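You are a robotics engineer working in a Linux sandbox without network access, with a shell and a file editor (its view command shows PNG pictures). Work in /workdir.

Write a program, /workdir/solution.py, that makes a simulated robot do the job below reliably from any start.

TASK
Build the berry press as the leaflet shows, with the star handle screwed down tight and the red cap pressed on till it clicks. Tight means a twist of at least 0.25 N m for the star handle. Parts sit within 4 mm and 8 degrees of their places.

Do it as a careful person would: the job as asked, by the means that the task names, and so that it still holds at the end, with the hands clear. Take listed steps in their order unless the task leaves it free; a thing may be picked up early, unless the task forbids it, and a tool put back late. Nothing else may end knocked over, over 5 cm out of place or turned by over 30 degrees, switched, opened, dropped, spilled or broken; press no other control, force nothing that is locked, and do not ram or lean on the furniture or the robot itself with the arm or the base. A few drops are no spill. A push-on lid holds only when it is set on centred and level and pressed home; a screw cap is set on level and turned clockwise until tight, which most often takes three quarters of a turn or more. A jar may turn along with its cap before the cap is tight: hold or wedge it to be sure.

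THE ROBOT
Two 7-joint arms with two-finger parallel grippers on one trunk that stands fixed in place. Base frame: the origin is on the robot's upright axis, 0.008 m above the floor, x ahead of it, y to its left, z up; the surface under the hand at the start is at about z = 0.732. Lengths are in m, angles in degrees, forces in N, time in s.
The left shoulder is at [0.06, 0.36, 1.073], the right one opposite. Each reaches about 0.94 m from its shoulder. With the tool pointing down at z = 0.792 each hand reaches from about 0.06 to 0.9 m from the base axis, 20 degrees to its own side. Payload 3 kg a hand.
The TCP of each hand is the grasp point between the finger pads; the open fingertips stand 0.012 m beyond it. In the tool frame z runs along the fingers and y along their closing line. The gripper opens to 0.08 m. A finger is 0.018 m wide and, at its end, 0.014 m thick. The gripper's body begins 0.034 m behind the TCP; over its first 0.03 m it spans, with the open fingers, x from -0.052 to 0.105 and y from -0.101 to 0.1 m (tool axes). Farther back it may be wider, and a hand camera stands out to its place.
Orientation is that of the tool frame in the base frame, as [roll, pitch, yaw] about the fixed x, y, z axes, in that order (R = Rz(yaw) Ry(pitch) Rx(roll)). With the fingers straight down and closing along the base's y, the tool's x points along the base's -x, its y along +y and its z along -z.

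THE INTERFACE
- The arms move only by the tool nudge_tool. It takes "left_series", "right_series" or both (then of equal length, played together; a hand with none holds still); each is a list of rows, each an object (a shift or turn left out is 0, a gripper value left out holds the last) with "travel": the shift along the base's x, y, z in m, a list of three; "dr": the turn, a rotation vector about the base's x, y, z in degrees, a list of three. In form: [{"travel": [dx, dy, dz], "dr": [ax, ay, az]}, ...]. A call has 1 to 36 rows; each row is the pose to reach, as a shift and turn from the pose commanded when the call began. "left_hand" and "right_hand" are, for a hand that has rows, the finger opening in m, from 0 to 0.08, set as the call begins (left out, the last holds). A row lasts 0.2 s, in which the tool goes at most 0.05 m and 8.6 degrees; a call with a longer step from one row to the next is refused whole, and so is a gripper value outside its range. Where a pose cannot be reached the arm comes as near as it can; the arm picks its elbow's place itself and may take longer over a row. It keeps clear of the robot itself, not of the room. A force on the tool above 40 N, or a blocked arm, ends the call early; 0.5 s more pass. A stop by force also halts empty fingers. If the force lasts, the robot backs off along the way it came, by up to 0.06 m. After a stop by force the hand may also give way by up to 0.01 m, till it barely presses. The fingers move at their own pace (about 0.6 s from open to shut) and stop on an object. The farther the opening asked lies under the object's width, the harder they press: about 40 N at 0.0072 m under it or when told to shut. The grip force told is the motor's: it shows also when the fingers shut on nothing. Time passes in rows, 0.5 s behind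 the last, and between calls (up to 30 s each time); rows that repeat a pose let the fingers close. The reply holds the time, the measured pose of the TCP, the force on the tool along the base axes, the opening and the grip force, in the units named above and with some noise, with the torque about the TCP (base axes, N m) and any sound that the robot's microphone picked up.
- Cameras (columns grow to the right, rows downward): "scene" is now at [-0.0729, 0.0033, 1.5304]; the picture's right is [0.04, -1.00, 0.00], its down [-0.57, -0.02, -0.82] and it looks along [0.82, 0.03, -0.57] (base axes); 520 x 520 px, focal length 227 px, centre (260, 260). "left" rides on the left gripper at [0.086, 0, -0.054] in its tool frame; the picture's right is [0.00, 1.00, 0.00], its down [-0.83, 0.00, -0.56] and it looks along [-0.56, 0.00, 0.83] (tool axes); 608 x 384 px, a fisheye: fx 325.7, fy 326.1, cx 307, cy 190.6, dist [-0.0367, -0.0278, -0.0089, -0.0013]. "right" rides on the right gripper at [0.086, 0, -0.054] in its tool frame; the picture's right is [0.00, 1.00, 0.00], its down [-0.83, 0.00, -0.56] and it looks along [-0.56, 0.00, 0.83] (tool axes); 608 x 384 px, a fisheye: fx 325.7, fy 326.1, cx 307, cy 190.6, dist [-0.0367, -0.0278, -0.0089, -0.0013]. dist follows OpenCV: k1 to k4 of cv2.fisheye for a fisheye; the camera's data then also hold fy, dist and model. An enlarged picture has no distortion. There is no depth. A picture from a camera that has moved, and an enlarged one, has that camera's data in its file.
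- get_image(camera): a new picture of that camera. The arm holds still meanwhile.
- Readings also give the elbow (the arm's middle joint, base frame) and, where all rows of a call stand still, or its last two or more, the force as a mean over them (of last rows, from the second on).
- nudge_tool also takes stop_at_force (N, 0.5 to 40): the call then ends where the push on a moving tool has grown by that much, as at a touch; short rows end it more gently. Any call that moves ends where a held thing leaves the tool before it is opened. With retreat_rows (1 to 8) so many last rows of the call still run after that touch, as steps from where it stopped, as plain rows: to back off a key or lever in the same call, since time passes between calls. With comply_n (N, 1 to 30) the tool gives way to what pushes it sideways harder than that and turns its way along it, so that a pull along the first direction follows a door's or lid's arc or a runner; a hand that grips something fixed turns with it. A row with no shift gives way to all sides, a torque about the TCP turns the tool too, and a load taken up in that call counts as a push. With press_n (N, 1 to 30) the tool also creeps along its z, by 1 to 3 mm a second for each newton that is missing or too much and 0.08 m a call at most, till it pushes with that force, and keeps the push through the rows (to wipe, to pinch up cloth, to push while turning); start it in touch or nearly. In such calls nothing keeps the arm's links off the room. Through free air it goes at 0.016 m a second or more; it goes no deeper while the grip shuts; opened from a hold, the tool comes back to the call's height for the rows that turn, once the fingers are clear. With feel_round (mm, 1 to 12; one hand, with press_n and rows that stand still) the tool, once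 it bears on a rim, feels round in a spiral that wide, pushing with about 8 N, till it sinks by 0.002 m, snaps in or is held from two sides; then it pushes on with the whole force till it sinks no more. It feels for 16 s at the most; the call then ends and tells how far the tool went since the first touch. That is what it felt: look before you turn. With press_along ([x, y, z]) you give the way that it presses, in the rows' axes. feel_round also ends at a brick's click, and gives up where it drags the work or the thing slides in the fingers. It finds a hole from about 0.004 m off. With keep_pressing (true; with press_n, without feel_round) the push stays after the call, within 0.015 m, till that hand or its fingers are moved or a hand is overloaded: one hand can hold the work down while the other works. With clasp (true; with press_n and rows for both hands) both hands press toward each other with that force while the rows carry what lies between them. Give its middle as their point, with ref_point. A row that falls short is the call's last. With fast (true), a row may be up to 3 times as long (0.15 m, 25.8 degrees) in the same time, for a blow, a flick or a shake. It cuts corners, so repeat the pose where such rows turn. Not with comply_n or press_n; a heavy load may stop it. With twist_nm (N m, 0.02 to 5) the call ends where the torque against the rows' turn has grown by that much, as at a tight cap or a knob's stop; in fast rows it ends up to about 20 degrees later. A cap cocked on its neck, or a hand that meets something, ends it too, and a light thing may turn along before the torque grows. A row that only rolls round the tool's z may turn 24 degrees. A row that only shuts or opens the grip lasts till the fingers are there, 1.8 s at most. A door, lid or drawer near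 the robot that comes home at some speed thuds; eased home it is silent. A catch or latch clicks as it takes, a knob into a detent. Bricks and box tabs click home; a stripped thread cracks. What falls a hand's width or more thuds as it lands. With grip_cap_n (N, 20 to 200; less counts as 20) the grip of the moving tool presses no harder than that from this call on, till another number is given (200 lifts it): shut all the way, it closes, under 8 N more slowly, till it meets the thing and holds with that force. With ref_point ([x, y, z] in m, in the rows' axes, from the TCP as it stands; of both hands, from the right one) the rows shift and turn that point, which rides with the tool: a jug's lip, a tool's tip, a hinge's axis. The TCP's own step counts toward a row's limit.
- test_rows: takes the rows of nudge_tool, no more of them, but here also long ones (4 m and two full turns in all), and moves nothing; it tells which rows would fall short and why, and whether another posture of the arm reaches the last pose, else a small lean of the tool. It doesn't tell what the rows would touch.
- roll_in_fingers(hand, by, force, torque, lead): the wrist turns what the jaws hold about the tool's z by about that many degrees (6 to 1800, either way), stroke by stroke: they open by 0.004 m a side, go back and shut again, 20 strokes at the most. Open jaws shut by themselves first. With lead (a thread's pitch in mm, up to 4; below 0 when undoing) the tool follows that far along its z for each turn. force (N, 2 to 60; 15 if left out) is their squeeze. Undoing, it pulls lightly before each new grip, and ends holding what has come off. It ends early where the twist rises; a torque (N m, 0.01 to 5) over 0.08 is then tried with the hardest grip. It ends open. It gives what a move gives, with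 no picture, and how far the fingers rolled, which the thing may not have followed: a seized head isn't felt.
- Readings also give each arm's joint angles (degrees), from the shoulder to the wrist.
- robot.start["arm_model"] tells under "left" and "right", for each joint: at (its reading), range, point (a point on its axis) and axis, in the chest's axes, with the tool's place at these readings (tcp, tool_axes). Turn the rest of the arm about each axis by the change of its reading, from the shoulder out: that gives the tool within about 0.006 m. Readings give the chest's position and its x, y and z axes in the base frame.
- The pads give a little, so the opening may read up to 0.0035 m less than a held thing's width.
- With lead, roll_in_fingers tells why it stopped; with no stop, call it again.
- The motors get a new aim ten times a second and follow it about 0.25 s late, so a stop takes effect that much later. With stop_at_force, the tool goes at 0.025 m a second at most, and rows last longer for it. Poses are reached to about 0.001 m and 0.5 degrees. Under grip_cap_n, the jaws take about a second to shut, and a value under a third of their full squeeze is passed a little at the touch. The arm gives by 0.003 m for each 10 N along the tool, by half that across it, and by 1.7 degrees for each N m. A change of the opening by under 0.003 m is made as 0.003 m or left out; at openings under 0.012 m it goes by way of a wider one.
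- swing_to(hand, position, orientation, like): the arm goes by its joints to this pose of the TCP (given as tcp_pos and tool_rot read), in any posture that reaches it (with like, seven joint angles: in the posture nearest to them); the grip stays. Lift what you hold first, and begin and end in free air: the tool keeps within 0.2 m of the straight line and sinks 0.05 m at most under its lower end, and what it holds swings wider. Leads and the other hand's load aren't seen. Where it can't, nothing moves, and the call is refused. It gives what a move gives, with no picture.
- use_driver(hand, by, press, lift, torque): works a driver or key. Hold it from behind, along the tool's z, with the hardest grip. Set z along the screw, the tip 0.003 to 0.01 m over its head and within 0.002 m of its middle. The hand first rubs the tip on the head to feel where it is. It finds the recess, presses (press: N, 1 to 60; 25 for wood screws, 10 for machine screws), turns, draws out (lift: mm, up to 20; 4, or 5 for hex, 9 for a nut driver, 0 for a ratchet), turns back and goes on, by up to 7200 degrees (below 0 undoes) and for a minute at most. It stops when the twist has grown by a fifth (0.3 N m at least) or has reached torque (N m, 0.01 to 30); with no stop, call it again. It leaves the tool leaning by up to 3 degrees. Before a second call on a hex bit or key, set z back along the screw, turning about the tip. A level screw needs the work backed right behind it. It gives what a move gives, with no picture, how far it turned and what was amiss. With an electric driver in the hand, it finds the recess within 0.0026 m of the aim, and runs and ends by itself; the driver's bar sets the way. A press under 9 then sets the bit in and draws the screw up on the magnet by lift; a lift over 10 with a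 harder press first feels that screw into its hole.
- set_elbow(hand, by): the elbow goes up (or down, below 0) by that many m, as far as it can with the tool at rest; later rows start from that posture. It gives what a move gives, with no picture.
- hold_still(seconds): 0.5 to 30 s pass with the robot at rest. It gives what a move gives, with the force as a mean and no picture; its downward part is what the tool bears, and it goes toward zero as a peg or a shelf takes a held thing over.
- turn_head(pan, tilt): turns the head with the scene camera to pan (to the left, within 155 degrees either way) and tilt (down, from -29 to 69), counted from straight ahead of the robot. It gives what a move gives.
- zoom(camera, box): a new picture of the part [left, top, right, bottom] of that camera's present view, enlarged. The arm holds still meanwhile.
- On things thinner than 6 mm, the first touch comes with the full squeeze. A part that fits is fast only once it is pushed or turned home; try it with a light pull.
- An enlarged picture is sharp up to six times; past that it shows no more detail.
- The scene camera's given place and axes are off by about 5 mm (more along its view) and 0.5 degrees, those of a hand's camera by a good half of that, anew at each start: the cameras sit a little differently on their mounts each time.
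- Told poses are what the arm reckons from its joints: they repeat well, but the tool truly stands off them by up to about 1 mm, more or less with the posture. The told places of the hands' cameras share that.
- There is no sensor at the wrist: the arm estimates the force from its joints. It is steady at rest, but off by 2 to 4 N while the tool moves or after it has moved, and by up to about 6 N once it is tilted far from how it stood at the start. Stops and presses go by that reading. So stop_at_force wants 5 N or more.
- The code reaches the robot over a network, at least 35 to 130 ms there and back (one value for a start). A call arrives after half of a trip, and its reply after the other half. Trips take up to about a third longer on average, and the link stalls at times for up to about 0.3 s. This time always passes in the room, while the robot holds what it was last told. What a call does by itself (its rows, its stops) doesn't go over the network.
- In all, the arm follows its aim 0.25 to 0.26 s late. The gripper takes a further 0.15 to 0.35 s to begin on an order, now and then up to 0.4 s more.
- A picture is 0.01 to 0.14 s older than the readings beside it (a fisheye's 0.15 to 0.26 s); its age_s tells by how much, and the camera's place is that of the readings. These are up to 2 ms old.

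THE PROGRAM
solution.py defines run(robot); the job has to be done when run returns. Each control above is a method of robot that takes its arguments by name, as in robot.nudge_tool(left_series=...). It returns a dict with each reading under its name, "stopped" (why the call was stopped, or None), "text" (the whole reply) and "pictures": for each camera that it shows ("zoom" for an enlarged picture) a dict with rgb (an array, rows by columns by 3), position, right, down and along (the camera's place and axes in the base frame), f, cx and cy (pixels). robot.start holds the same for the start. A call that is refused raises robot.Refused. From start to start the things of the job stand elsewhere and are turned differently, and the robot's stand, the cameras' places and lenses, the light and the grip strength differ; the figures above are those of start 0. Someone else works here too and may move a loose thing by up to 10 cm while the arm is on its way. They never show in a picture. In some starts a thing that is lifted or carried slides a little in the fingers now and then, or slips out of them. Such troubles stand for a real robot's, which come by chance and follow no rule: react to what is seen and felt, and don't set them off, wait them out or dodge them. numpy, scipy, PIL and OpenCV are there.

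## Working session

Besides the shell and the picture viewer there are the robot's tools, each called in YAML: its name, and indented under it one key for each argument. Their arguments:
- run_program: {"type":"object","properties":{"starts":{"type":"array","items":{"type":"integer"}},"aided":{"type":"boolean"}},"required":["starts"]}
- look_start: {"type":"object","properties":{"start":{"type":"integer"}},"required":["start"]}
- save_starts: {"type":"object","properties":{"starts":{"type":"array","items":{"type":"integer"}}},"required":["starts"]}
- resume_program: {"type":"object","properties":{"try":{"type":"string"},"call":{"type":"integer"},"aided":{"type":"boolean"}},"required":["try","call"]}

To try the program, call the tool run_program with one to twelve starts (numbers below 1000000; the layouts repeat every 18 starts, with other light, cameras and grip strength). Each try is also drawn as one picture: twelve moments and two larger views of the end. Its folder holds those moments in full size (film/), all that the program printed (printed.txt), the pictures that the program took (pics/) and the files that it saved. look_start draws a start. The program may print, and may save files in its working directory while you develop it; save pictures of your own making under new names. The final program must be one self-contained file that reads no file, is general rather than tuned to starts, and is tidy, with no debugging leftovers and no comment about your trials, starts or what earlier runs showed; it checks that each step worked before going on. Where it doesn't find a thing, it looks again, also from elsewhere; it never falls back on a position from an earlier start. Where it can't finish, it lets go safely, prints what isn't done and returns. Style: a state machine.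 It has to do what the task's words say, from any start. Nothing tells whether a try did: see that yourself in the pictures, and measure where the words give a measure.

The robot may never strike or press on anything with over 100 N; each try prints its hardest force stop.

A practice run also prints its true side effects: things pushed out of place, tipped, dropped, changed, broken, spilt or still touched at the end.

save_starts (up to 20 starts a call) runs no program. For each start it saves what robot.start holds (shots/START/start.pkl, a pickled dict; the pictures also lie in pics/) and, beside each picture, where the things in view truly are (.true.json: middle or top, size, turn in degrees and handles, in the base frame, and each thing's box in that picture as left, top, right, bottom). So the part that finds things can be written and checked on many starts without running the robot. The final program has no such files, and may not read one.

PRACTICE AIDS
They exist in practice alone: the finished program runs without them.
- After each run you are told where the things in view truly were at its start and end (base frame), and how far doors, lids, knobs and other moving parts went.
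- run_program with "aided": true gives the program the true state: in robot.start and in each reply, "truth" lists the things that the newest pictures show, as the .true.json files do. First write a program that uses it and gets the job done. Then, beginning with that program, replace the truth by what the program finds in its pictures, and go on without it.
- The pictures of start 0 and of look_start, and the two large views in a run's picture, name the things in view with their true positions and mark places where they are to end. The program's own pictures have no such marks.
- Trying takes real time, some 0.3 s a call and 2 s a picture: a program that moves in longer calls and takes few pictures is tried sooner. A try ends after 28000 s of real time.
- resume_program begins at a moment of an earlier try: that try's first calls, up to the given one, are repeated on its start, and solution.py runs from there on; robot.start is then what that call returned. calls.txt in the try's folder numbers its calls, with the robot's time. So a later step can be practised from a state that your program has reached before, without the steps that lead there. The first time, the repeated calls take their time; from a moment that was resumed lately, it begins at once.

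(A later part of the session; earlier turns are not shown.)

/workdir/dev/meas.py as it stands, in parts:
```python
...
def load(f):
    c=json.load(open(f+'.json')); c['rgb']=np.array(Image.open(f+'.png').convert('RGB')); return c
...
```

View /workdir/a.png

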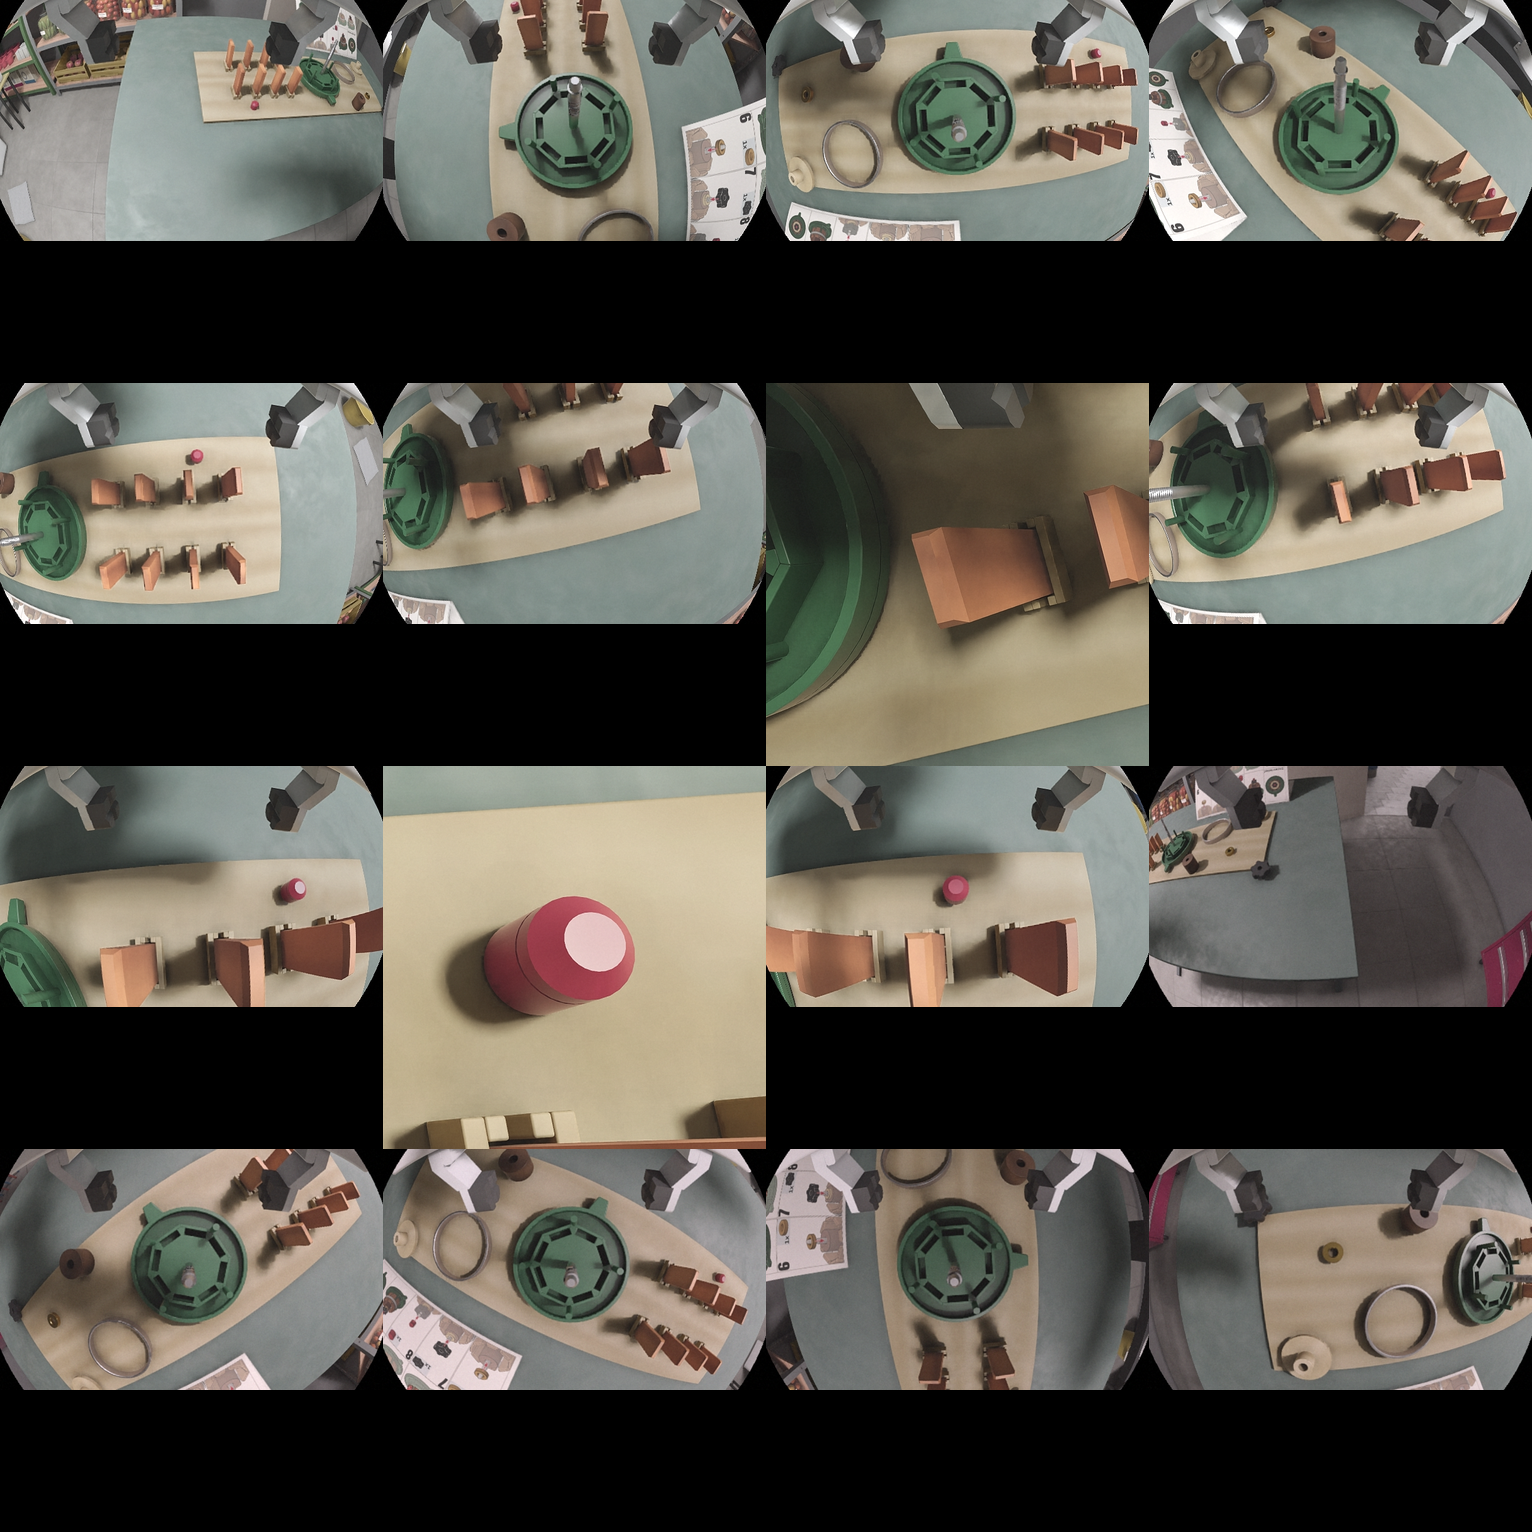

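run_program:
  starts: [2,4,5,6,7,8,9,10,47,12,13,14]
  aided: true

```text
start 2: the program ran to its end; ended at 113 s after 92 calls; force stops 0; side effects: none; picture: runs/014_start2/film.png
truly, at the start (base frame, m): berry press pan middle [0.654, -0.01, 0.833], turned 174.0 degrees; oak stave middle [0.725, 0.129, 0.793], turned -96.0 degrees; oak stave middle [0.731, 0.181, 0.793], turned -96.0 degrees; oak stave middle [0.736, 0.232, 0.793], turned -96.0 degrees; oak stave middle [0.742, 0.284, 0.793], turned -96.0 degrees; oak stave middle [0.625, 0.14, 0.793], turned -96.0 degrees; oak stave middle [0.631, 0.192, 0.793], turned -96.0 degrees; oak stave middle [0.637, 0.243, 0.793], turned -96.0 degrees; oak stave middle [0.643, 0.295, 0.793], turned -96.0 degrees; basket hoop middle [0.703, -0.218, 0.757], turned -94.0 degrees; pressing plate middle [0.712, -0.403, 0.769], turned 155.0 degrees; spacer block middle [0.488, -0.309, 0.768], turned 148.0 degrees; thrust washer middle [0.598, -0.241, 0.753], turned 84.0 degrees; star handle middle [0.605, -0.324, 0.76], turned -87.0 degrees; spindle cap middle [0.688, 0.212, 0.758], turned 153.0 degrees; press parts board middle [0.659, -0.01, 0.75], turned -96.0 degrees
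truly, at the end (base frame, m): berry press pan middle [0.654, -0.01, 0.833], turned 174.0 degrees; oak stave middle [0.725, 0.129, 0.793], turned -96.0 degrees; oak stave middle [0.731, 0.181, 0.793], turned -96.0 degrees; oak stave middle [0.736, 0.232, 0.793], turned -96.0 degrees; oak stave middle [0.742, 0.284, 0.793], turned -96.0 degrees; oak stave middle [0.625, 0.14, 0.793], turned -96.0 degrees; oak stave middle [0.631, 0.192, 0.793], turned -96.0 degrees; oak stave middle [0.637, 0.243, 0.793], turned -96.0 degrees; oak stave middle [0.643, 0.295, 0.793], turned -96.0 degrees; basket hoop middle [0.703, -0.218, 0.757], turned -94.0 degrees; pressing plate middle [0.712, -0.403, 0.769], turned 155.0 degrees; spacer block middle [0.488, -0.309, 0.768], turned 148.0 degrees; thrust washer middle [0.598, -0.241, 0.753], turned 84.0 degrees; star handle middle [0.605, -0.324, 0.76], turned -87.0 degrees; spindle cap middle [0.688, 0.212, 0.758], turned 153.0 degrees

start 4: the program ran to its end; ended at 111 s after 92 calls; force stops 0; side effects: none; picture: runs/014_start4/film.png
truly, at the start (base frame, m): berry press pan middle [0.791, 0.044, 0.827], turned -93.0 degrees; oak stave middle [0.856, 0.185, 0.787], turned -93.0 degrees; oak stave middle [0.859, 0.237, 0.787], turned -93.0 degrees; oak stave middle [0.862, 0.289, 0.787], turned -93.0 degrees; oak stave middle [0.865, 0.341, 0.787], turned -93.0 degrees; oak stave middle [0.756, 0.191, 0.787], turned -93.0 degrees; oak stave middle [0.759, 0.243, 0.787], turned -93.0 degrees; oak stave middle [0.762, 0.295, 0.787], turned -93.0 degrees; oak stave middle [0.765, 0.347, 0.787], turned -93.0 degrees; basket hoop middle [0.842, -0.139, 0.751], turned -93.0 degrees; pressing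 plate middle [0.818, -0.364, 0.761], turned -163.0 degrees; spacer block middle [0.69, -0.116, 0.764], turned 57.0 degrees; thrust washer middle [0.673, -0.292, 0.747], turned 107.0 degrees; star handle middle [0.74, -0.256, 0.754], turned -172.0 degrees; spindle cap middle [0.81, 0.356, 0.752], turned -3.0 degrees; press parts board middle [0.798, 0.044, 0.745], turned -93.0 degrees
truly, at the end (base frame, m): berry press pan middle [0.791, 0.044, 0.827], turned -93.0 degrees; oak stave middle [0.856, 0.185, 0.787], turned -93.0 degrees; oak stave middle [0.859, 0.237, 0.787], turned -93.0 degrees; oak stave middle [0.862, 0.289, 0.787], turned -93.0 degrees; oak stave middle [0.865, 0.341, 0.787], turned -93.0 degrees; oak stave middle [0.756, 0.191, 0.787], turned -93.0 degrees; oak stave middle [0.759, 0.243, 0.787], turned -93.0 degrees; oak stave middle [0.762, 0.295, 0.787], turned -93.0 degrees; oak stave middle [0.765, 0.347, 0.787], turned -93.0 degrees; basket hoop middle [0.842, -0.139, 0.751], turned -93.0 degrees; pressing plate middle [0.818, -0.364, 0.761], turned -163.0 degrees; spacer block middle [0.69, -0.116, 0.764], turned 57.0 degrees; thrust washer middle [0.673, -0.292, 0.747], turned 107.0 degrees; star handle middle [0.74, -0.256, 0.754], turned -172.0 degrees; spindle cap middle [0.81, 0.356, 0.752], turned -3.0 degrees

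start 5: the program ran to its end; ended at 112 s after 92 calls; force stops 0; side effects: none; picture: runs/014_start5/film.png
truly, at the start (base frame, m): berry press pan middle [0.651, -0.08, 0.826], turned -95.0 degrees; oak stave middle [0.721, 0.06, 0.786], turned -95.0 degrees; oak stave middle [0.725, 0.112, 0.786], turned -95.0 degrees; oak stave middle [0.73, 0.163, 0.786], turned -95.0 degrees; oak stave middle [0.734, 0.215, 0.786], turned -95.0 degrees; oak stave middle [0.621, 0.069, 0.786], turned -95.0 degrees; oak stave middle [0.626, 0.12, 0.786], turned -95.0 degrees; oak stave middle [0.63, 0.172, 0.786], turned -95.0 degrees; oak stave middle [0.635, 0.224, 0.786], turned -95.0 degrees; basket hoop middle [0.697, -0.264, 0.75], turned -95.0 degrees; pressing plate middle [0.653, -0.486, 0.759], turned 7.0 degrees; spacer block middle [0.585, -0.246, 0.763], turned -179.0 degrees; thrust washer middle [0.528, -0.239, 0.746], turned -169.0 degrees; star handle middle [0.697, -0.392, 0.753], turned -5.0 degrees; spindle cap middle [0.809, 0.247, 0.751], turned 83.0 degrees; berry press leaflet middle [0.893, -0.402, 0.865], turned -94.0 degrees
truly, at the end (base frame, m): berry press pan middle [0.651, -0.08, 0.826], turned -95.0 degrees; oak stave middle [0.721, 0.06, 0.786], turned -95.0 degrees; oak stave middle [0.725, 0.112, 0.786], turned -95.0 degrees; oak stave middle [0.73, 0.163, 0.786], turned -95.0 degrees; oak stave middle [0.734, 0.215, 0.786], turned -95.0 degrees; oak stave middle [0.621, 0.069, 0.786], turned -95.0 degrees; oak stave middle [0.626, 0.12, 0.786], turned -95.0 degrees; oak stave middle [0.63, 0.172, 0.786], turned -95.0 degrees; oak stave middle [0.635, 0.224, 0.786], turned -95.0 degrees; basket hoop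 middle [0.697, -0.264, 0.75], turned -95.0 degrees; pressing plate middle [0.653, -0.486, 0.759], turned 7.0 degrees; spacer block middle [0.585, -0.246, 0.763], turned -179.0 degrees; thrust washer middle [0.528, -0.239, 0.746], turned -169.0 degrees; star handle middle [0.697, -0.392, 0.753], turned -5.0 degrees; spindle cap middle [0.809, 0.247, 0.751], turned 83.0 degrees

start 6: the program ran to its end; ended at 111 s after 91 calls; force stops 0; side effects: none; picture: runs/014_start6/film.png
truly, at the start (base frame, m): berry press pan middle [0.647, -0.011, 0.831], turned -95.0 degrees; oak stave middle [0.716, 0.129, 0.791], turned -95.0 degrees; oak stave middle [0.72, 0.181, 0.791], turned -95.0 degrees; oak stave middle [0.724, 0.232, 0.791], turned -95.0 degrees; oak stave middle [0.728, 0.284, 0.791], turned -95.0 degrees; oak stave middle [0.616, 0.137, 0.791], turned -95.0 degrees; oak stave middle [0.62, 0.189, 0.791], turned -95.0 degrees; oak stave middle [0.624, 0.241, 0.791], turned -95.0 degrees; oak stave middle [0.629, 0.292, 0.791], turned -95.0 degrees; basket hoop middle [0.694, -0.196, 0.755], turned -95.0 degrees; pressing plate middle [0.704, -0.42, 0.765], turned 174.0 degrees; spacer block middle [0.488, -0.274, 0.765], turned -145.0 degrees; thrust washer middle [0.598, -0.252, 0.751], turned 15.0 degrees; star handle middle [0.577, -0.147, 0.758], turned -72.0 degrees; spindle cap middle [0.765, 0.333, 0.756], turned -8.0 degrees; press parts board middle [0.654, -0.012, 0.749], turned -95.0 degrees
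truly, at the end (base frame, m): berry press pan middle [0.647, -0.011, 0.831], turned -95.0 degrees; oak stave middle [0.716, 0.129, 0.791], turned -95.0 degrees; oak stave middle [0.72, 0.181, 0.791], turned -95.0 degrees; oak stave middle [0.724, 0.232, 0.791], turned -95.0 degrees; oak stave middle [0.728, 0.284, 0.791], turned -95.0 degrees; oak stave middle [0.616, 0.137, 0.791], turned -95.0 degrees; oak stave middle [0.62, 0.189, 0.791], turned -95.0 degrees; oak stave middle [0.624, 0.241, 0.791], turned -95.0 degrees; oak stave middle [0.629, 0.292, 0.791], turned -95.0 degrees; basket hoop middle [0.694, -0.196, 0.755], turned -95.0 degrees; pressing plate middle [0.704, -0.42, 0.765], turned 174.0 degrees; spacer block middle [0.488, -0.274, 0.765], turned -145.0 degrees; thrust washer middle [0.598, -0.252, 0.751], turned 15.0 degrees; star handle middle [0.577, -0.147, 0.758], turned -72.0 degrees; spindle cap middle [0.765, 0.333, 0.756], turned -8.0 degrees

start 7: the program ran to its end; ended at 117 s after 91 calls; force stops 0; side effects: none; picture: runs/014_start7/film.png
truly, at the start (base frame, m): berry press pan middle [0.703, -0.126, 0.835], turned -96.0 degrees; oak stave middle [0.775, 0.013, 0.795], turned -96.0 degrees; oak stave middle [0.78, 0.064, 0.795], turned -96.0 degrees; oak stave middle [0.786, 0.116, 0.795], turned -96.0 degrees; oak stave middle [0.791, 0.168, 0.795], turned -96.0 degrees; oak stave middle [0.675, 0.023, 0.795], turned -96.0 degrees; oak stave middle [0.681, 0.075, 0.795], turned -96.0 degrees; oak stave middle [0.686, 0.127, 0.795], turned -96.0 degrees; oak stave middle [0.692, 0.178, 0.795], turned -96.0 degrees; basket hoop middle [0.752, -0.345, 0.759], turned -40.0 degrees; pressing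 plate middle [0.739, -0.493, 0.771], turned -138.0 degrees; spacer block middle [0.619, -0.309, 0.772], turned -61.0 degrees; thrust washer middle [0.563, -0.373, 0.755], turned 103.0 degrees; star handle middle [0.571, -0.487, 0.762], turned 106.0 degrees; spindle cap middle [0.622, 0.256, 0.76], turned -2.0 degrees; press parts board middle [0.71, -0.126, 0.753], turned -96.0 degrees
truly, at the end (base frame, m): berry press pan middle [0.703, -0.126, 0.835], turned -96.0 degrees; oak stave middle [0.775, 0.013, 0.795], turned -96.0 degrees; oak stave middle [0.78, 0.064, 0.795], turned -96.0 degrees; oak stave middle [0.786, 0.116, 0.795], turned -96.0 degrees; oak stave middle [0.791, 0.168, 0.795], turned -96.0 degrees; oak stave middle [0.675, 0.023, 0.795], turned -96.0 degrees; oak stave middle [0.681, 0.075, 0.795], turned -96.0 degrees; oak stave middle [0.686, 0.127, 0.795], turned -96.0 degrees; oak stave middle [0.692, 0.178, 0.795], turned -96.0 degrees; basket hoop middle [0.752, -0.345, 0.759], turned -40.0 degrees; pressing plate middle [0.739, -0.493, 0.771], turned -138.0 degrees; spacer block middle [0.619, -0.309, 0.772], turned -61.0 degrees; thrust washer middle [0.563, -0.373, 0.755], turned 103.0 degrees; star handle middle [0.571, -0.487, 0.762], turned 106.0 degrees; spindle cap middle [0.622, 0.256, 0.76], turned -2.0 degrees

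start 8: the program ran to its end; ended at 114 s after 92 calls; force stops 0; side effects: none; picture: runs/014_start8/film.png
truly, at the start (base frame, m): berry press pan middle [0.696, -0.06, 0.827], turned -94.0 degrees; oak stave middle [0.763, 0.08, 0.787], turned -94.0 degrees; oak stave middle [0.767, 0.132, 0.787], turned -94.0 degrees; oak stave middle [0.771, 0.184, 0.787], turned -94.0 degrees; oak stave middle [0.775, 0.236, 0.787], turned -94.0 degrees; oak stave middle [0.664, 0.087, 0.787], turned -94.0 degrees; oak stave middle [0.668, 0.139, 0.787], turned -94.0 degrees; oak stave middle [0.671, 0.191, 0.787], turned -94.0 degrees; oak stave middle [0.675, 0.243, 0.787], turned -94.0 degrees; basket hoop middle [0.745, -0.244, 0.751], turned -94.0 degrees; pressing plate middle [0.719, -0.466, 0.76], turned 178.0 degrees; spacer block middle [0.587, -0.236, 0.764], turned -123.0 degrees; thrust washer middle [0.738, -0.364, 0.747], turned 55.0 degrees; star handle middle [0.628, -0.424, 0.754], turned 23.0 degrees; spindle cap middle [0.666, 0.326, 0.752], turned -112.0 degrees; press parts board middle [0.703, -0.061, 0.744], turned -94.0 degrees
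truly, at the end (base frame, m): berry press pan middle [0.696, -0.06, 0.827], turned -94.0 degrees; oak stave middle [0.763, 0.08, 0.787], turned -94.0 degrees; oak stave middle [0.767, 0.132, 0.787], turned -94.0 degrees; oak stave middle [0.771, 0.184, 0.787], turned -94.0 degrees; oak stave middle [0.775, 0.236, 0.787], turned -94.0 degrees; oak stave middle [0.664, 0.087, 0.787], turned -94.0 degrees; oak stave middle [0.668, 0.139, 0.787], turned -94.0 degrees; oak stave middle [0.671, 0.191, 0.787], turned -94.0 degrees; oak stave middle [0.675, 0.243, 0.787], turned -94.0 degrees; basket hoop middle [0.745, -0.244, 0.751], turned -94.0 degrees; pressing plate middle [0.719, -0.466, 0.76], turned 178.0 degrees; spacer block middle [0.587, -0.236, 0.764], turned -123.0 degrees; thrust washer middle [0.738, -0.364, 0.747], turned 55.0 degrees; star handle middle [0.628, -0.424, 0.754], turned 23.0 degrees; spindle cap middle [0.666, 0.326, 0.752], turned -112.0 degrees

start 9: the program ran to its end; ended at 112 s after 94 calls; force stops 0; side effects: none; picture: runs/014_start9/film.png
truly, at the start (base frame, m): berry press pan middle [0.697, 0.035, 0.836], turned 96.0 degrees; oak stave middle [0.791, 0.152, 0.796], turned -93.0 degrees; oak stave middle [0.794, 0.204, 0.796], turned -93.0 degrees; oak stave middle [0.797, 0.256, 0.796], turned -93.0 degrees; oak stave middle [0.8, 0.308, 0.796], turned -93.0 degrees; oak stave middle [0.692, 0.158, 0.796], turned -93.0 degrees; oak stave middle [0.694, 0.21, 0.796], turned -93.0 degrees; oak stave middle [0.697, 0.262, 0.796], turned -93.0 degrees; oak stave middle [0.7, 0.314, 0.796], turned -93.0 degrees; basket hoop middle [0.778, -0.172, 0.76], turned -93.0 degrees; pressing plate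 middle [0.769, -0.361, 0.772], turned -119.0 degrees; spacer block middle [0.636, -0.153, 0.773], turned 57.0 degrees; thrust washer middle [0.575, -0.313, 0.752], turned 130.0 degrees; star handle middle [0.677, -0.27, 0.763], turned 68.0 degrees; spindle cap middle [0.642, 0.324, 0.761], turned 61.0 degrees; press parts board middle [0.733, 0.01, 0.754], turned -93.0 degrees
truly, at the end (base frame, m): berry press pan middle [0.697, 0.035, 0.836], turned 96.0 degrees; oak stave middle [0.791, 0.152, 0.796], turned -93.0 degrees; oak stave middle [0.794, 0.204, 0.796], turned -93.0 degrees; oak stave middle [0.797, 0.256, 0.796], turned -93.0 degrees; oak stave middle [0.8, 0.308, 0.796], turned -93.0 degrees; oak stave middle [0.692, 0.158, 0.796], turned -93.0 degrees; oak stave middle [0.694, 0.21, 0.796], turned -93.0 degrees; oak stave middle [0.697, 0.262, 0.796], turned -93.0 degrees; oak stave middle [0.7, 0.314, 0.796], turned -93.0 degrees; basket hoop middle [0.778, -0.172, 0.76], turned -93.0 degrees; pressing plate middle [0.769, -0.361, 0.772], turned -119.0 degrees; spacer block middle [0.636, -0.153, 0.773], turned 57.0 degrees; thrust washer middle [0.575, -0.313, 0.752], turned 130.0 degrees; star handle middle [0.677, -0.27, 0.763], turned 68.0 degrees; spindle cap middle [0.642, 0.324, 0.761], turned 61.0 degrees

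start 10: the program ran to its end; ended at 112 s after 94 calls; force stops 0; side effects: none; picture: runs/014_start10/film.png
truly, at the start (base frame, m): berry press pan middle [0.585, 0.085, 0.824], turned 3.0 degrees; oak stave middle [0.673, 0.22, 0.784], turned -92.0 degrees; oak stave middle [0.675, 0.272, 0.784], turned -92.0 degrees; oak stave middle [0.677, 0.324, 0.784], turned -92.0 degrees; oak stave middle [0.679, 0.376, 0.784], turned -92.0 degrees; oak stave middle [0.573, 0.224, 0.784], turned -92.0 degrees; oak stave middle [0.575, 0.276, 0.784], turned -92.0 degrees; oak stave middle [0.577, 0.328, 0.784], turned -92.0 degrees; oak stave middle [0.579, 0.38, 0.784], turned -92.0 degrees; basket hoop middle [0.667, -0.105, 0.748], turned -92.0 degrees; pressing plate middle [0.65, -0.281, 0.76], turned 52.0 degrees; spacer block middle [0.512, -0.107, 0.761], turned -15.0 degrees; thrust washer middle [0.493, -0.247, 0.744], turned -4.0 degrees; star handle middle [0.481, -0.321, 0.743], turned -157.0 degrees; spindle cap middle [0.474, 0.308, 0.739], turned 87.0 degrees; berry press leaflet middle [0.888, -0.175, 0.863], turned -93.0 degrees
truly, at the end (base frame, m): berry press pan middle [0.585, 0.085, 0.824], turned 3.0 degrees; oak stave middle [0.673, 0.22, 0.784], turned -92.0 degrees; oak stave middle [0.675, 0.272, 0.784], turned -92.0 degrees; oak stave middle [0.677, 0.324, 0.784], turned -92.0 degrees; oak stave middle [0.679, 0.376, 0.784], turned -92.0 degrees; oak stave middle [0.573, 0.224, 0.784], turned -92.0 degrees; oak stave middle [0.575, 0.276, 0.784], turned -92.0 degrees; oak stave middle [0.577, 0.328, 0.784], turned -92.0 degrees; oak stave middle [0.579, 0.38, 0.784], turned -92.0 degrees; basket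 hoop middle [0.667, -0.105, 0.748], turned -92.0 degrees; pressing plate middle [0.65, -0.281, 0.76], turned 52.0 degrees; spacer block middle [0.512, -0.107, 0.761], turned -15.0 degrees; thrust washer middle [0.493, -0.247, 0.744], turned -4.0 degrees; star handle middle [0.481, -0.321, 0.743], turned -157.0 degrees; spindle cap middle [0.474, 0.308, 0.739], turned 87.0 degrees

start 47: the program ran to its end; ended at 118 s after 94 calls; force stops 0; side effects: none; picture: runs/014_start47/film.png
truly, at the start (base frame, m): berry press pan middle [0.835, 0.017, 0.835], turned -174.0 degrees; oak stave middle [0.851, 0.165, 0.795], turned -88.0 degrees; oak stave middle [0.849, 0.217, 0.795], turned -88.0 degrees; oak stave middle [0.846, 0.269, 0.795], turned -88.0 degrees; oak stave middle [0.844, 0.321, 0.795], turned -88.0 degrees; oak stave middle [0.751, 0.161, 0.795], turned -88.0 degrees; oak stave middle [0.749, 0.213, 0.795], turned -88.0 degrees; oak stave middle [0.747, 0.265, 0.795], turned -88.0 degrees; oak stave middle [0.744, 0.317, 0.795], turned -88.0 degrees; basket hoop middle [0.899, -0.165, 0.759], turned 94.0 degrees; pressing plate middle [0.91, -0.373, 0.771], turned 24.0 degrees; spacer block middle [0.722, -0.141, 0.772], turned 99.0 degrees; thrust washer middle [0.675, -0.072, 0.753], turned 124.0 degrees; star handle middle [0.684, -0.385, 0.754], turned 87.0 degrees; spindle cap middle [0.936, 0.295, 0.751], turned 54.0 degrees; press parts board middle [0.806, 0.018, 0.753], turned -88.0 degrees
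truly, at the end (base frame, m): berry press pan middle [0.835, 0.017, 0.835], turned -174.0 degrees; oak stave middle [0.851, 0.165, 0.795], turned -88.0 degrees; oak stave middle [0.849, 0.217, 0.795], turned -88.0 degrees; oak stave middle [0.846, 0.269, 0.795], turned -88.0 degrees; oak stave middle [0.844, 0.321, 0.795], turned -88.0 degrees; oak stave middle [0.751, 0.161, 0.795], turned -88.0 degrees; oak stave middle [0.749, 0.213, 0.795], turned -88.0 degrees; oak stave middle [0.747, 0.265, 0.795], turned -88.0 degrees; oak stave middle [0.744, 0.317, 0.795], turned -88.0 degrees; basket hoop middle [0.899, -0.165, 0.759], turned 94.0 degrees; pressing plate middle [0.91, -0.373, 0.771], turned 24.0 degrees; spacer block middle [0.722, -0.141, 0.772], turned 99.0 degrees; thrust washer middle [0.675, -0.072, 0.753], turned 124.0 degrees; star handle middle [0.684, -0.385, 0.754], turned 87.0 degrees; spindle cap middle [0.936, 0.295, 0.751], turned 54.0 degrees

start 12: the program ran to its end; ended at 132 s after 96 calls; force stops 0; side effects: none; picture: runs/014_start12/film.png
truly, at the start (base frame, m): berry press pan middle [0.646, 0.051, 0.837], turned -92.0 degrees; oak stave middle [0.708, 0.195, 0.797], turned -92.0 degrees; oak stave middle [0.71, 0.246, 0.797], turned -92.0 degrees; oak stave middle [0.711, 0.298, 0.797], turned -92.0 degrees; oak stave middle [0.713, 0.35, 0.797], turned -92.0 degrees; oak stave middle [0.608, 0.198, 0.797], turned -92.0 degrees; oak stave middle [0.61, 0.25, 0.797], turned -92.0 degrees; oak stave middle [0.611, 0.302, 0.797], turned -92.0 degrees; oak stave middle [0.613, 0.354, 0.797], turned -92.0 degrees; basket hoop middle [0.703, -0.13, 0.761], turned -92.0 degrees; pressing plate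 middle [0.672, -0.356, 0.77], turned 67.0 degrees; spacer block middle [0.51, -0.068, 0.771], turned 97.0 degrees; thrust washer middle [0.775, -0.285, 0.756], turned 178.0 degrees; star handle middle [0.546, -0.261, 0.764], turned 133.0 degrees; spindle cap middle [0.662, 0.255, 0.762], turned -72.0 degrees; press parts board middle [0.653, 0.051, 0.755], turned -92.0 degrees
truly, at the end (base frame, m): berry press pan middle [0.646, 0.051, 0.837], turned -92.0 degrees; oak stave middle [0.708, 0.195, 0.797], turned -92.0 degrees; oak stave middle [0.71, 0.246, 0.797], turned -92.0 degrees; oak stave middle [0.711, 0.298, 0.797], turned -92.0 degrees; oak stave middle [0.713, 0.35, 0.797], turned -92.0 degrees; oak stave middle [0.608, 0.198, 0.797], turned -92.0 degrees; oak stave middle [0.61, 0.25, 0.797], turned -92.0 degrees; oak stave middle [0.611, 0.302, 0.797], turned -92.0 degrees; oak stave middle [0.613, 0.354, 0.797], turned -92.0 degrees; basket hoop middle [0.703, -0.13, 0.761], turned -92.0 degrees; pressing plate middle [0.672, -0.356, 0.77], turned 67.0 degrees; spacer block middle [0.51, -0.068, 0.771], turned 97.0 degrees; thrust washer middle [0.775, -0.285, 0.756], turned 178.0 degrees; star handle middle [0.546, -0.261, 0.764], turned 133.0 degrees; spindle cap middle [0.662, 0.255, 0.762], turned -72.0 degrees

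start 13: the program ran to its end; ended at 112 s after 93 calls; force stops 0; side effects: none; picture: runs/014_start13/film.png
truly, at the start (base frame, m): berry press pan middle [0.68, 0.119, 0.843], turned -93.0 degrees; oak stave middle [0.745, 0.26, 0.803], turned -93.0 degrees; oak stave middle [0.748, 0.312, 0.803], turned -93.0 degrees; oak stave middle [0.751, 0.364, 0.803], turned -93.0 degrees; oak stave middle [0.754, 0.416, 0.803], turned -93.0 degrees; oak stave middle [0.645, 0.266, 0.803], turned -93.0 degrees; oak stave middle [0.648, 0.318, 0.803], turned -93.0 degrees; oak stave middle [0.651, 0.37, 0.803], turned -93.0 degrees; oak stave middle [0.654, 0.422, 0.803], turned -93.0 degrees; basket hoop middle [0.771, -0.081, 0.767], turned -2.0 degrees; pressing plate middle [0.759, -0.21, 0.779], turned -1.0 degrees; spacer block middle [0.664, -0.122, 0.78], turned -153.0 degrees; thrust washer middle [0.635, -0.274, 0.761], turned -78.0 degrees; star handle middle [0.632, -0.201, 0.77], turned 133.0 degrees; spindle cap middle [0.693, 0.504, 0.768], turned 93.0 degrees; press parts board middle [0.687, 0.118, 0.76], turned -93.0 degrees
truly, at the end (base frame, m): berry press pan middle [0.68, 0.119, 0.843], turned -93.0 degrees; oak stave middle [0.745, 0.26, 0.803], turned -93.0 degrees; oak stave middle [0.748, 0.312, 0.803], turned -93.0 degrees; oak stave middle [0.751, 0.364, 0.803], turned -93.0 degrees; oak stave middle [0.754, 0.416, 0.803], turned -93.0 degrees; oak stave middle [0.645, 0.266, 0.803], turned -93.0 degrees; oak stave middle [0.648, 0.318, 0.803], turned -93.0 degrees; oak stave middle [0.651, 0.37, 0.803], turned -93.0 degrees; oak stave middle [0.654, 0.422, 0.803], turned -93.0 degrees; basket hoop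 middle [0.771, -0.081, 0.767], turned -2.0 degrees; pressing plate middle [0.759, -0.21, 0.779], turned -1.0 degrees; spacer block middle [0.664, -0.122, 0.78], turned -153.0 degrees; thrust washer middle [0.635, -0.274, 0.761], turned -78.0 degrees; star handle middle [0.632, -0.201, 0.77], turned 133.0 degrees; spindle cap middle [0.693, 0.504, 0.768], turned 93.0 degrees

start 14: the program ran to its end; ended at 118 s after 94 calls; force stops 0; side effects: none; picture: runs/014_start14/film.png
truly, at the start (base frame, m): berry press pan middle [0.652, 0.027, 0.84], turned -94.0 degrees; oak stave middle [0.719, 0.168, 0.8], turned -94.0 degrees; oak stave middle [0.723, 0.219, 0.8], turned -94.0 degrees; oak stave middle [0.726, 0.271, 0.8], turned -94.0 degrees; oak stave middle [0.73, 0.323, 0.8], turned -94.0 degrees; oak stave middle [0.619, 0.174, 0.8], turned -94.0 degrees; oak stave middle [0.623, 0.226, 0.8], turned -94.0 degrees; oak stave middle [0.627, 0.278, 0.8], turned -94.0 degrees; oak stave middle [0.63, 0.33, 0.8], turned -94.0 degrees; basket hoop middle [0.702, -0.157, 0.764], turned -94.0 degrees; pressing plate middle [0.683, -0.353, 0.776], turned 137.0 degrees; spacer block middle [0.511, -0.089, 0.774], turned 178.0 degrees; thrust washer middle [0.635, -0.258, 0.76], turned 134.0 degrees; star handle middle [0.539, -0.317, 0.767], turned 27.0 degrees; spindle cap middle [0.797, 0.33, 0.765], turned -5.0 degrees; berry press leaflet middle [0.907, -0.238, 0.878], turned -93.0 degrees
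truly, at the end (base frame, m): berry press pan middle [0.652, 0.027, 0.84], turned -94.0 degrees; oak stave middle [0.719, 0.168, 0.8], turned -94.0 degrees; oak stave middle [0.723, 0.219, 0.8], turned -94.0 degrees; oak stave middle [0.726, 0.271, 0.8], turned -94.0 degrees; oak stave middle [0.73, 0.323, 0.8], turned -94.0 degrees; oak stave middle [0.619, 0.174, 0.8], turned -94.0 degrees; oak stave middle [0.623, 0.226, 0.8], turned -94.0 degrees; oak stave middle [0.627, 0.278, 0.8], turned -94.0 degrees; oak stave middle [0.63, 0.33, 0.8], turned -94.0 degrees; basket hoop middle [0.702, -0.157, 0.764], turned -94.0 degrees; pressing plate middle [0.683, -0.353, 0.776], turned 137.0 degrees; spacer block middle [0.511, -0.089, 0.774], turned 178.0 degrees; thrust washer middle [0.635, -0.258, 0.76], turned 134.0 degrees; star handle middle [0.539, -0.317, 0.767], turned 27.0 degrees; spindle cap middle [0.797, 0.33, 0.765], turned -5.0 degrees
```

```bash
cd /workdir; grep -E 'TROUBLE|MOVED|swing|short|reach,' runs/014*/printed.txt | cut -c1-260 | head -20; du -sh runs; df -h . | tail -1; python - <<'E'
import pickle
L=pickle.load(open('runs/014_start10/log.pkl','rb'))
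print([l['tag'] for l in L]); print(L[1]['pic'],L[2]['pic']['cx'],L[1]['box'])
print([t for t in L[0]['truth'] if 'cap' in t['name'] or 'board' in t['name']])
E
```

```text
292M	runs
/dev/vda        252G  1.9G   80G   3% /
['scene', 'tile 0 0', 'tile 0 1', 'tile 0 2', 'tile 0 3', 'tile 0 4', 'tile 1 0', 'tile 1 1', 'tile 1 2', 'tile 1 3', 'tile 1 4', 'home', 'pan', 'pan', 'pan', 'over', 'stave', 'stavez', 'stave', 'cap', 'capz', 'cap', 'home', 'pan', 'pan', 'pan', 'over', 'hoop', 'hoop', 'plate', 'plate', 'block', 'block', 'washer', 'washer', 'handle', 'handle']
{'position': array([-0.0812,  0.0071,  1.5133]), 'right': array([ 0.0843, -0.9964,  0.    ]), 'down': array([-0.7152, -0.0605, -0.6963]), 'along': array([ 0.6938,  0.0587, -0.7177]), 'f': 1397.1, 'cx': 1181.8, 'cy': 484.5, 'age_s': 0.045} 661.8 [np.int64(60), np.int64(178), np.int64(148), np.int64(266)]
[{'name': 'spindle cap', 'centre': [0.474, 0.308, 0.739], 'size': [0.018, 0.018, 0.02], 'yaw': 87.0, 'tilt': 90, 'foot_top_z': [0.729, 0.75]}]
```

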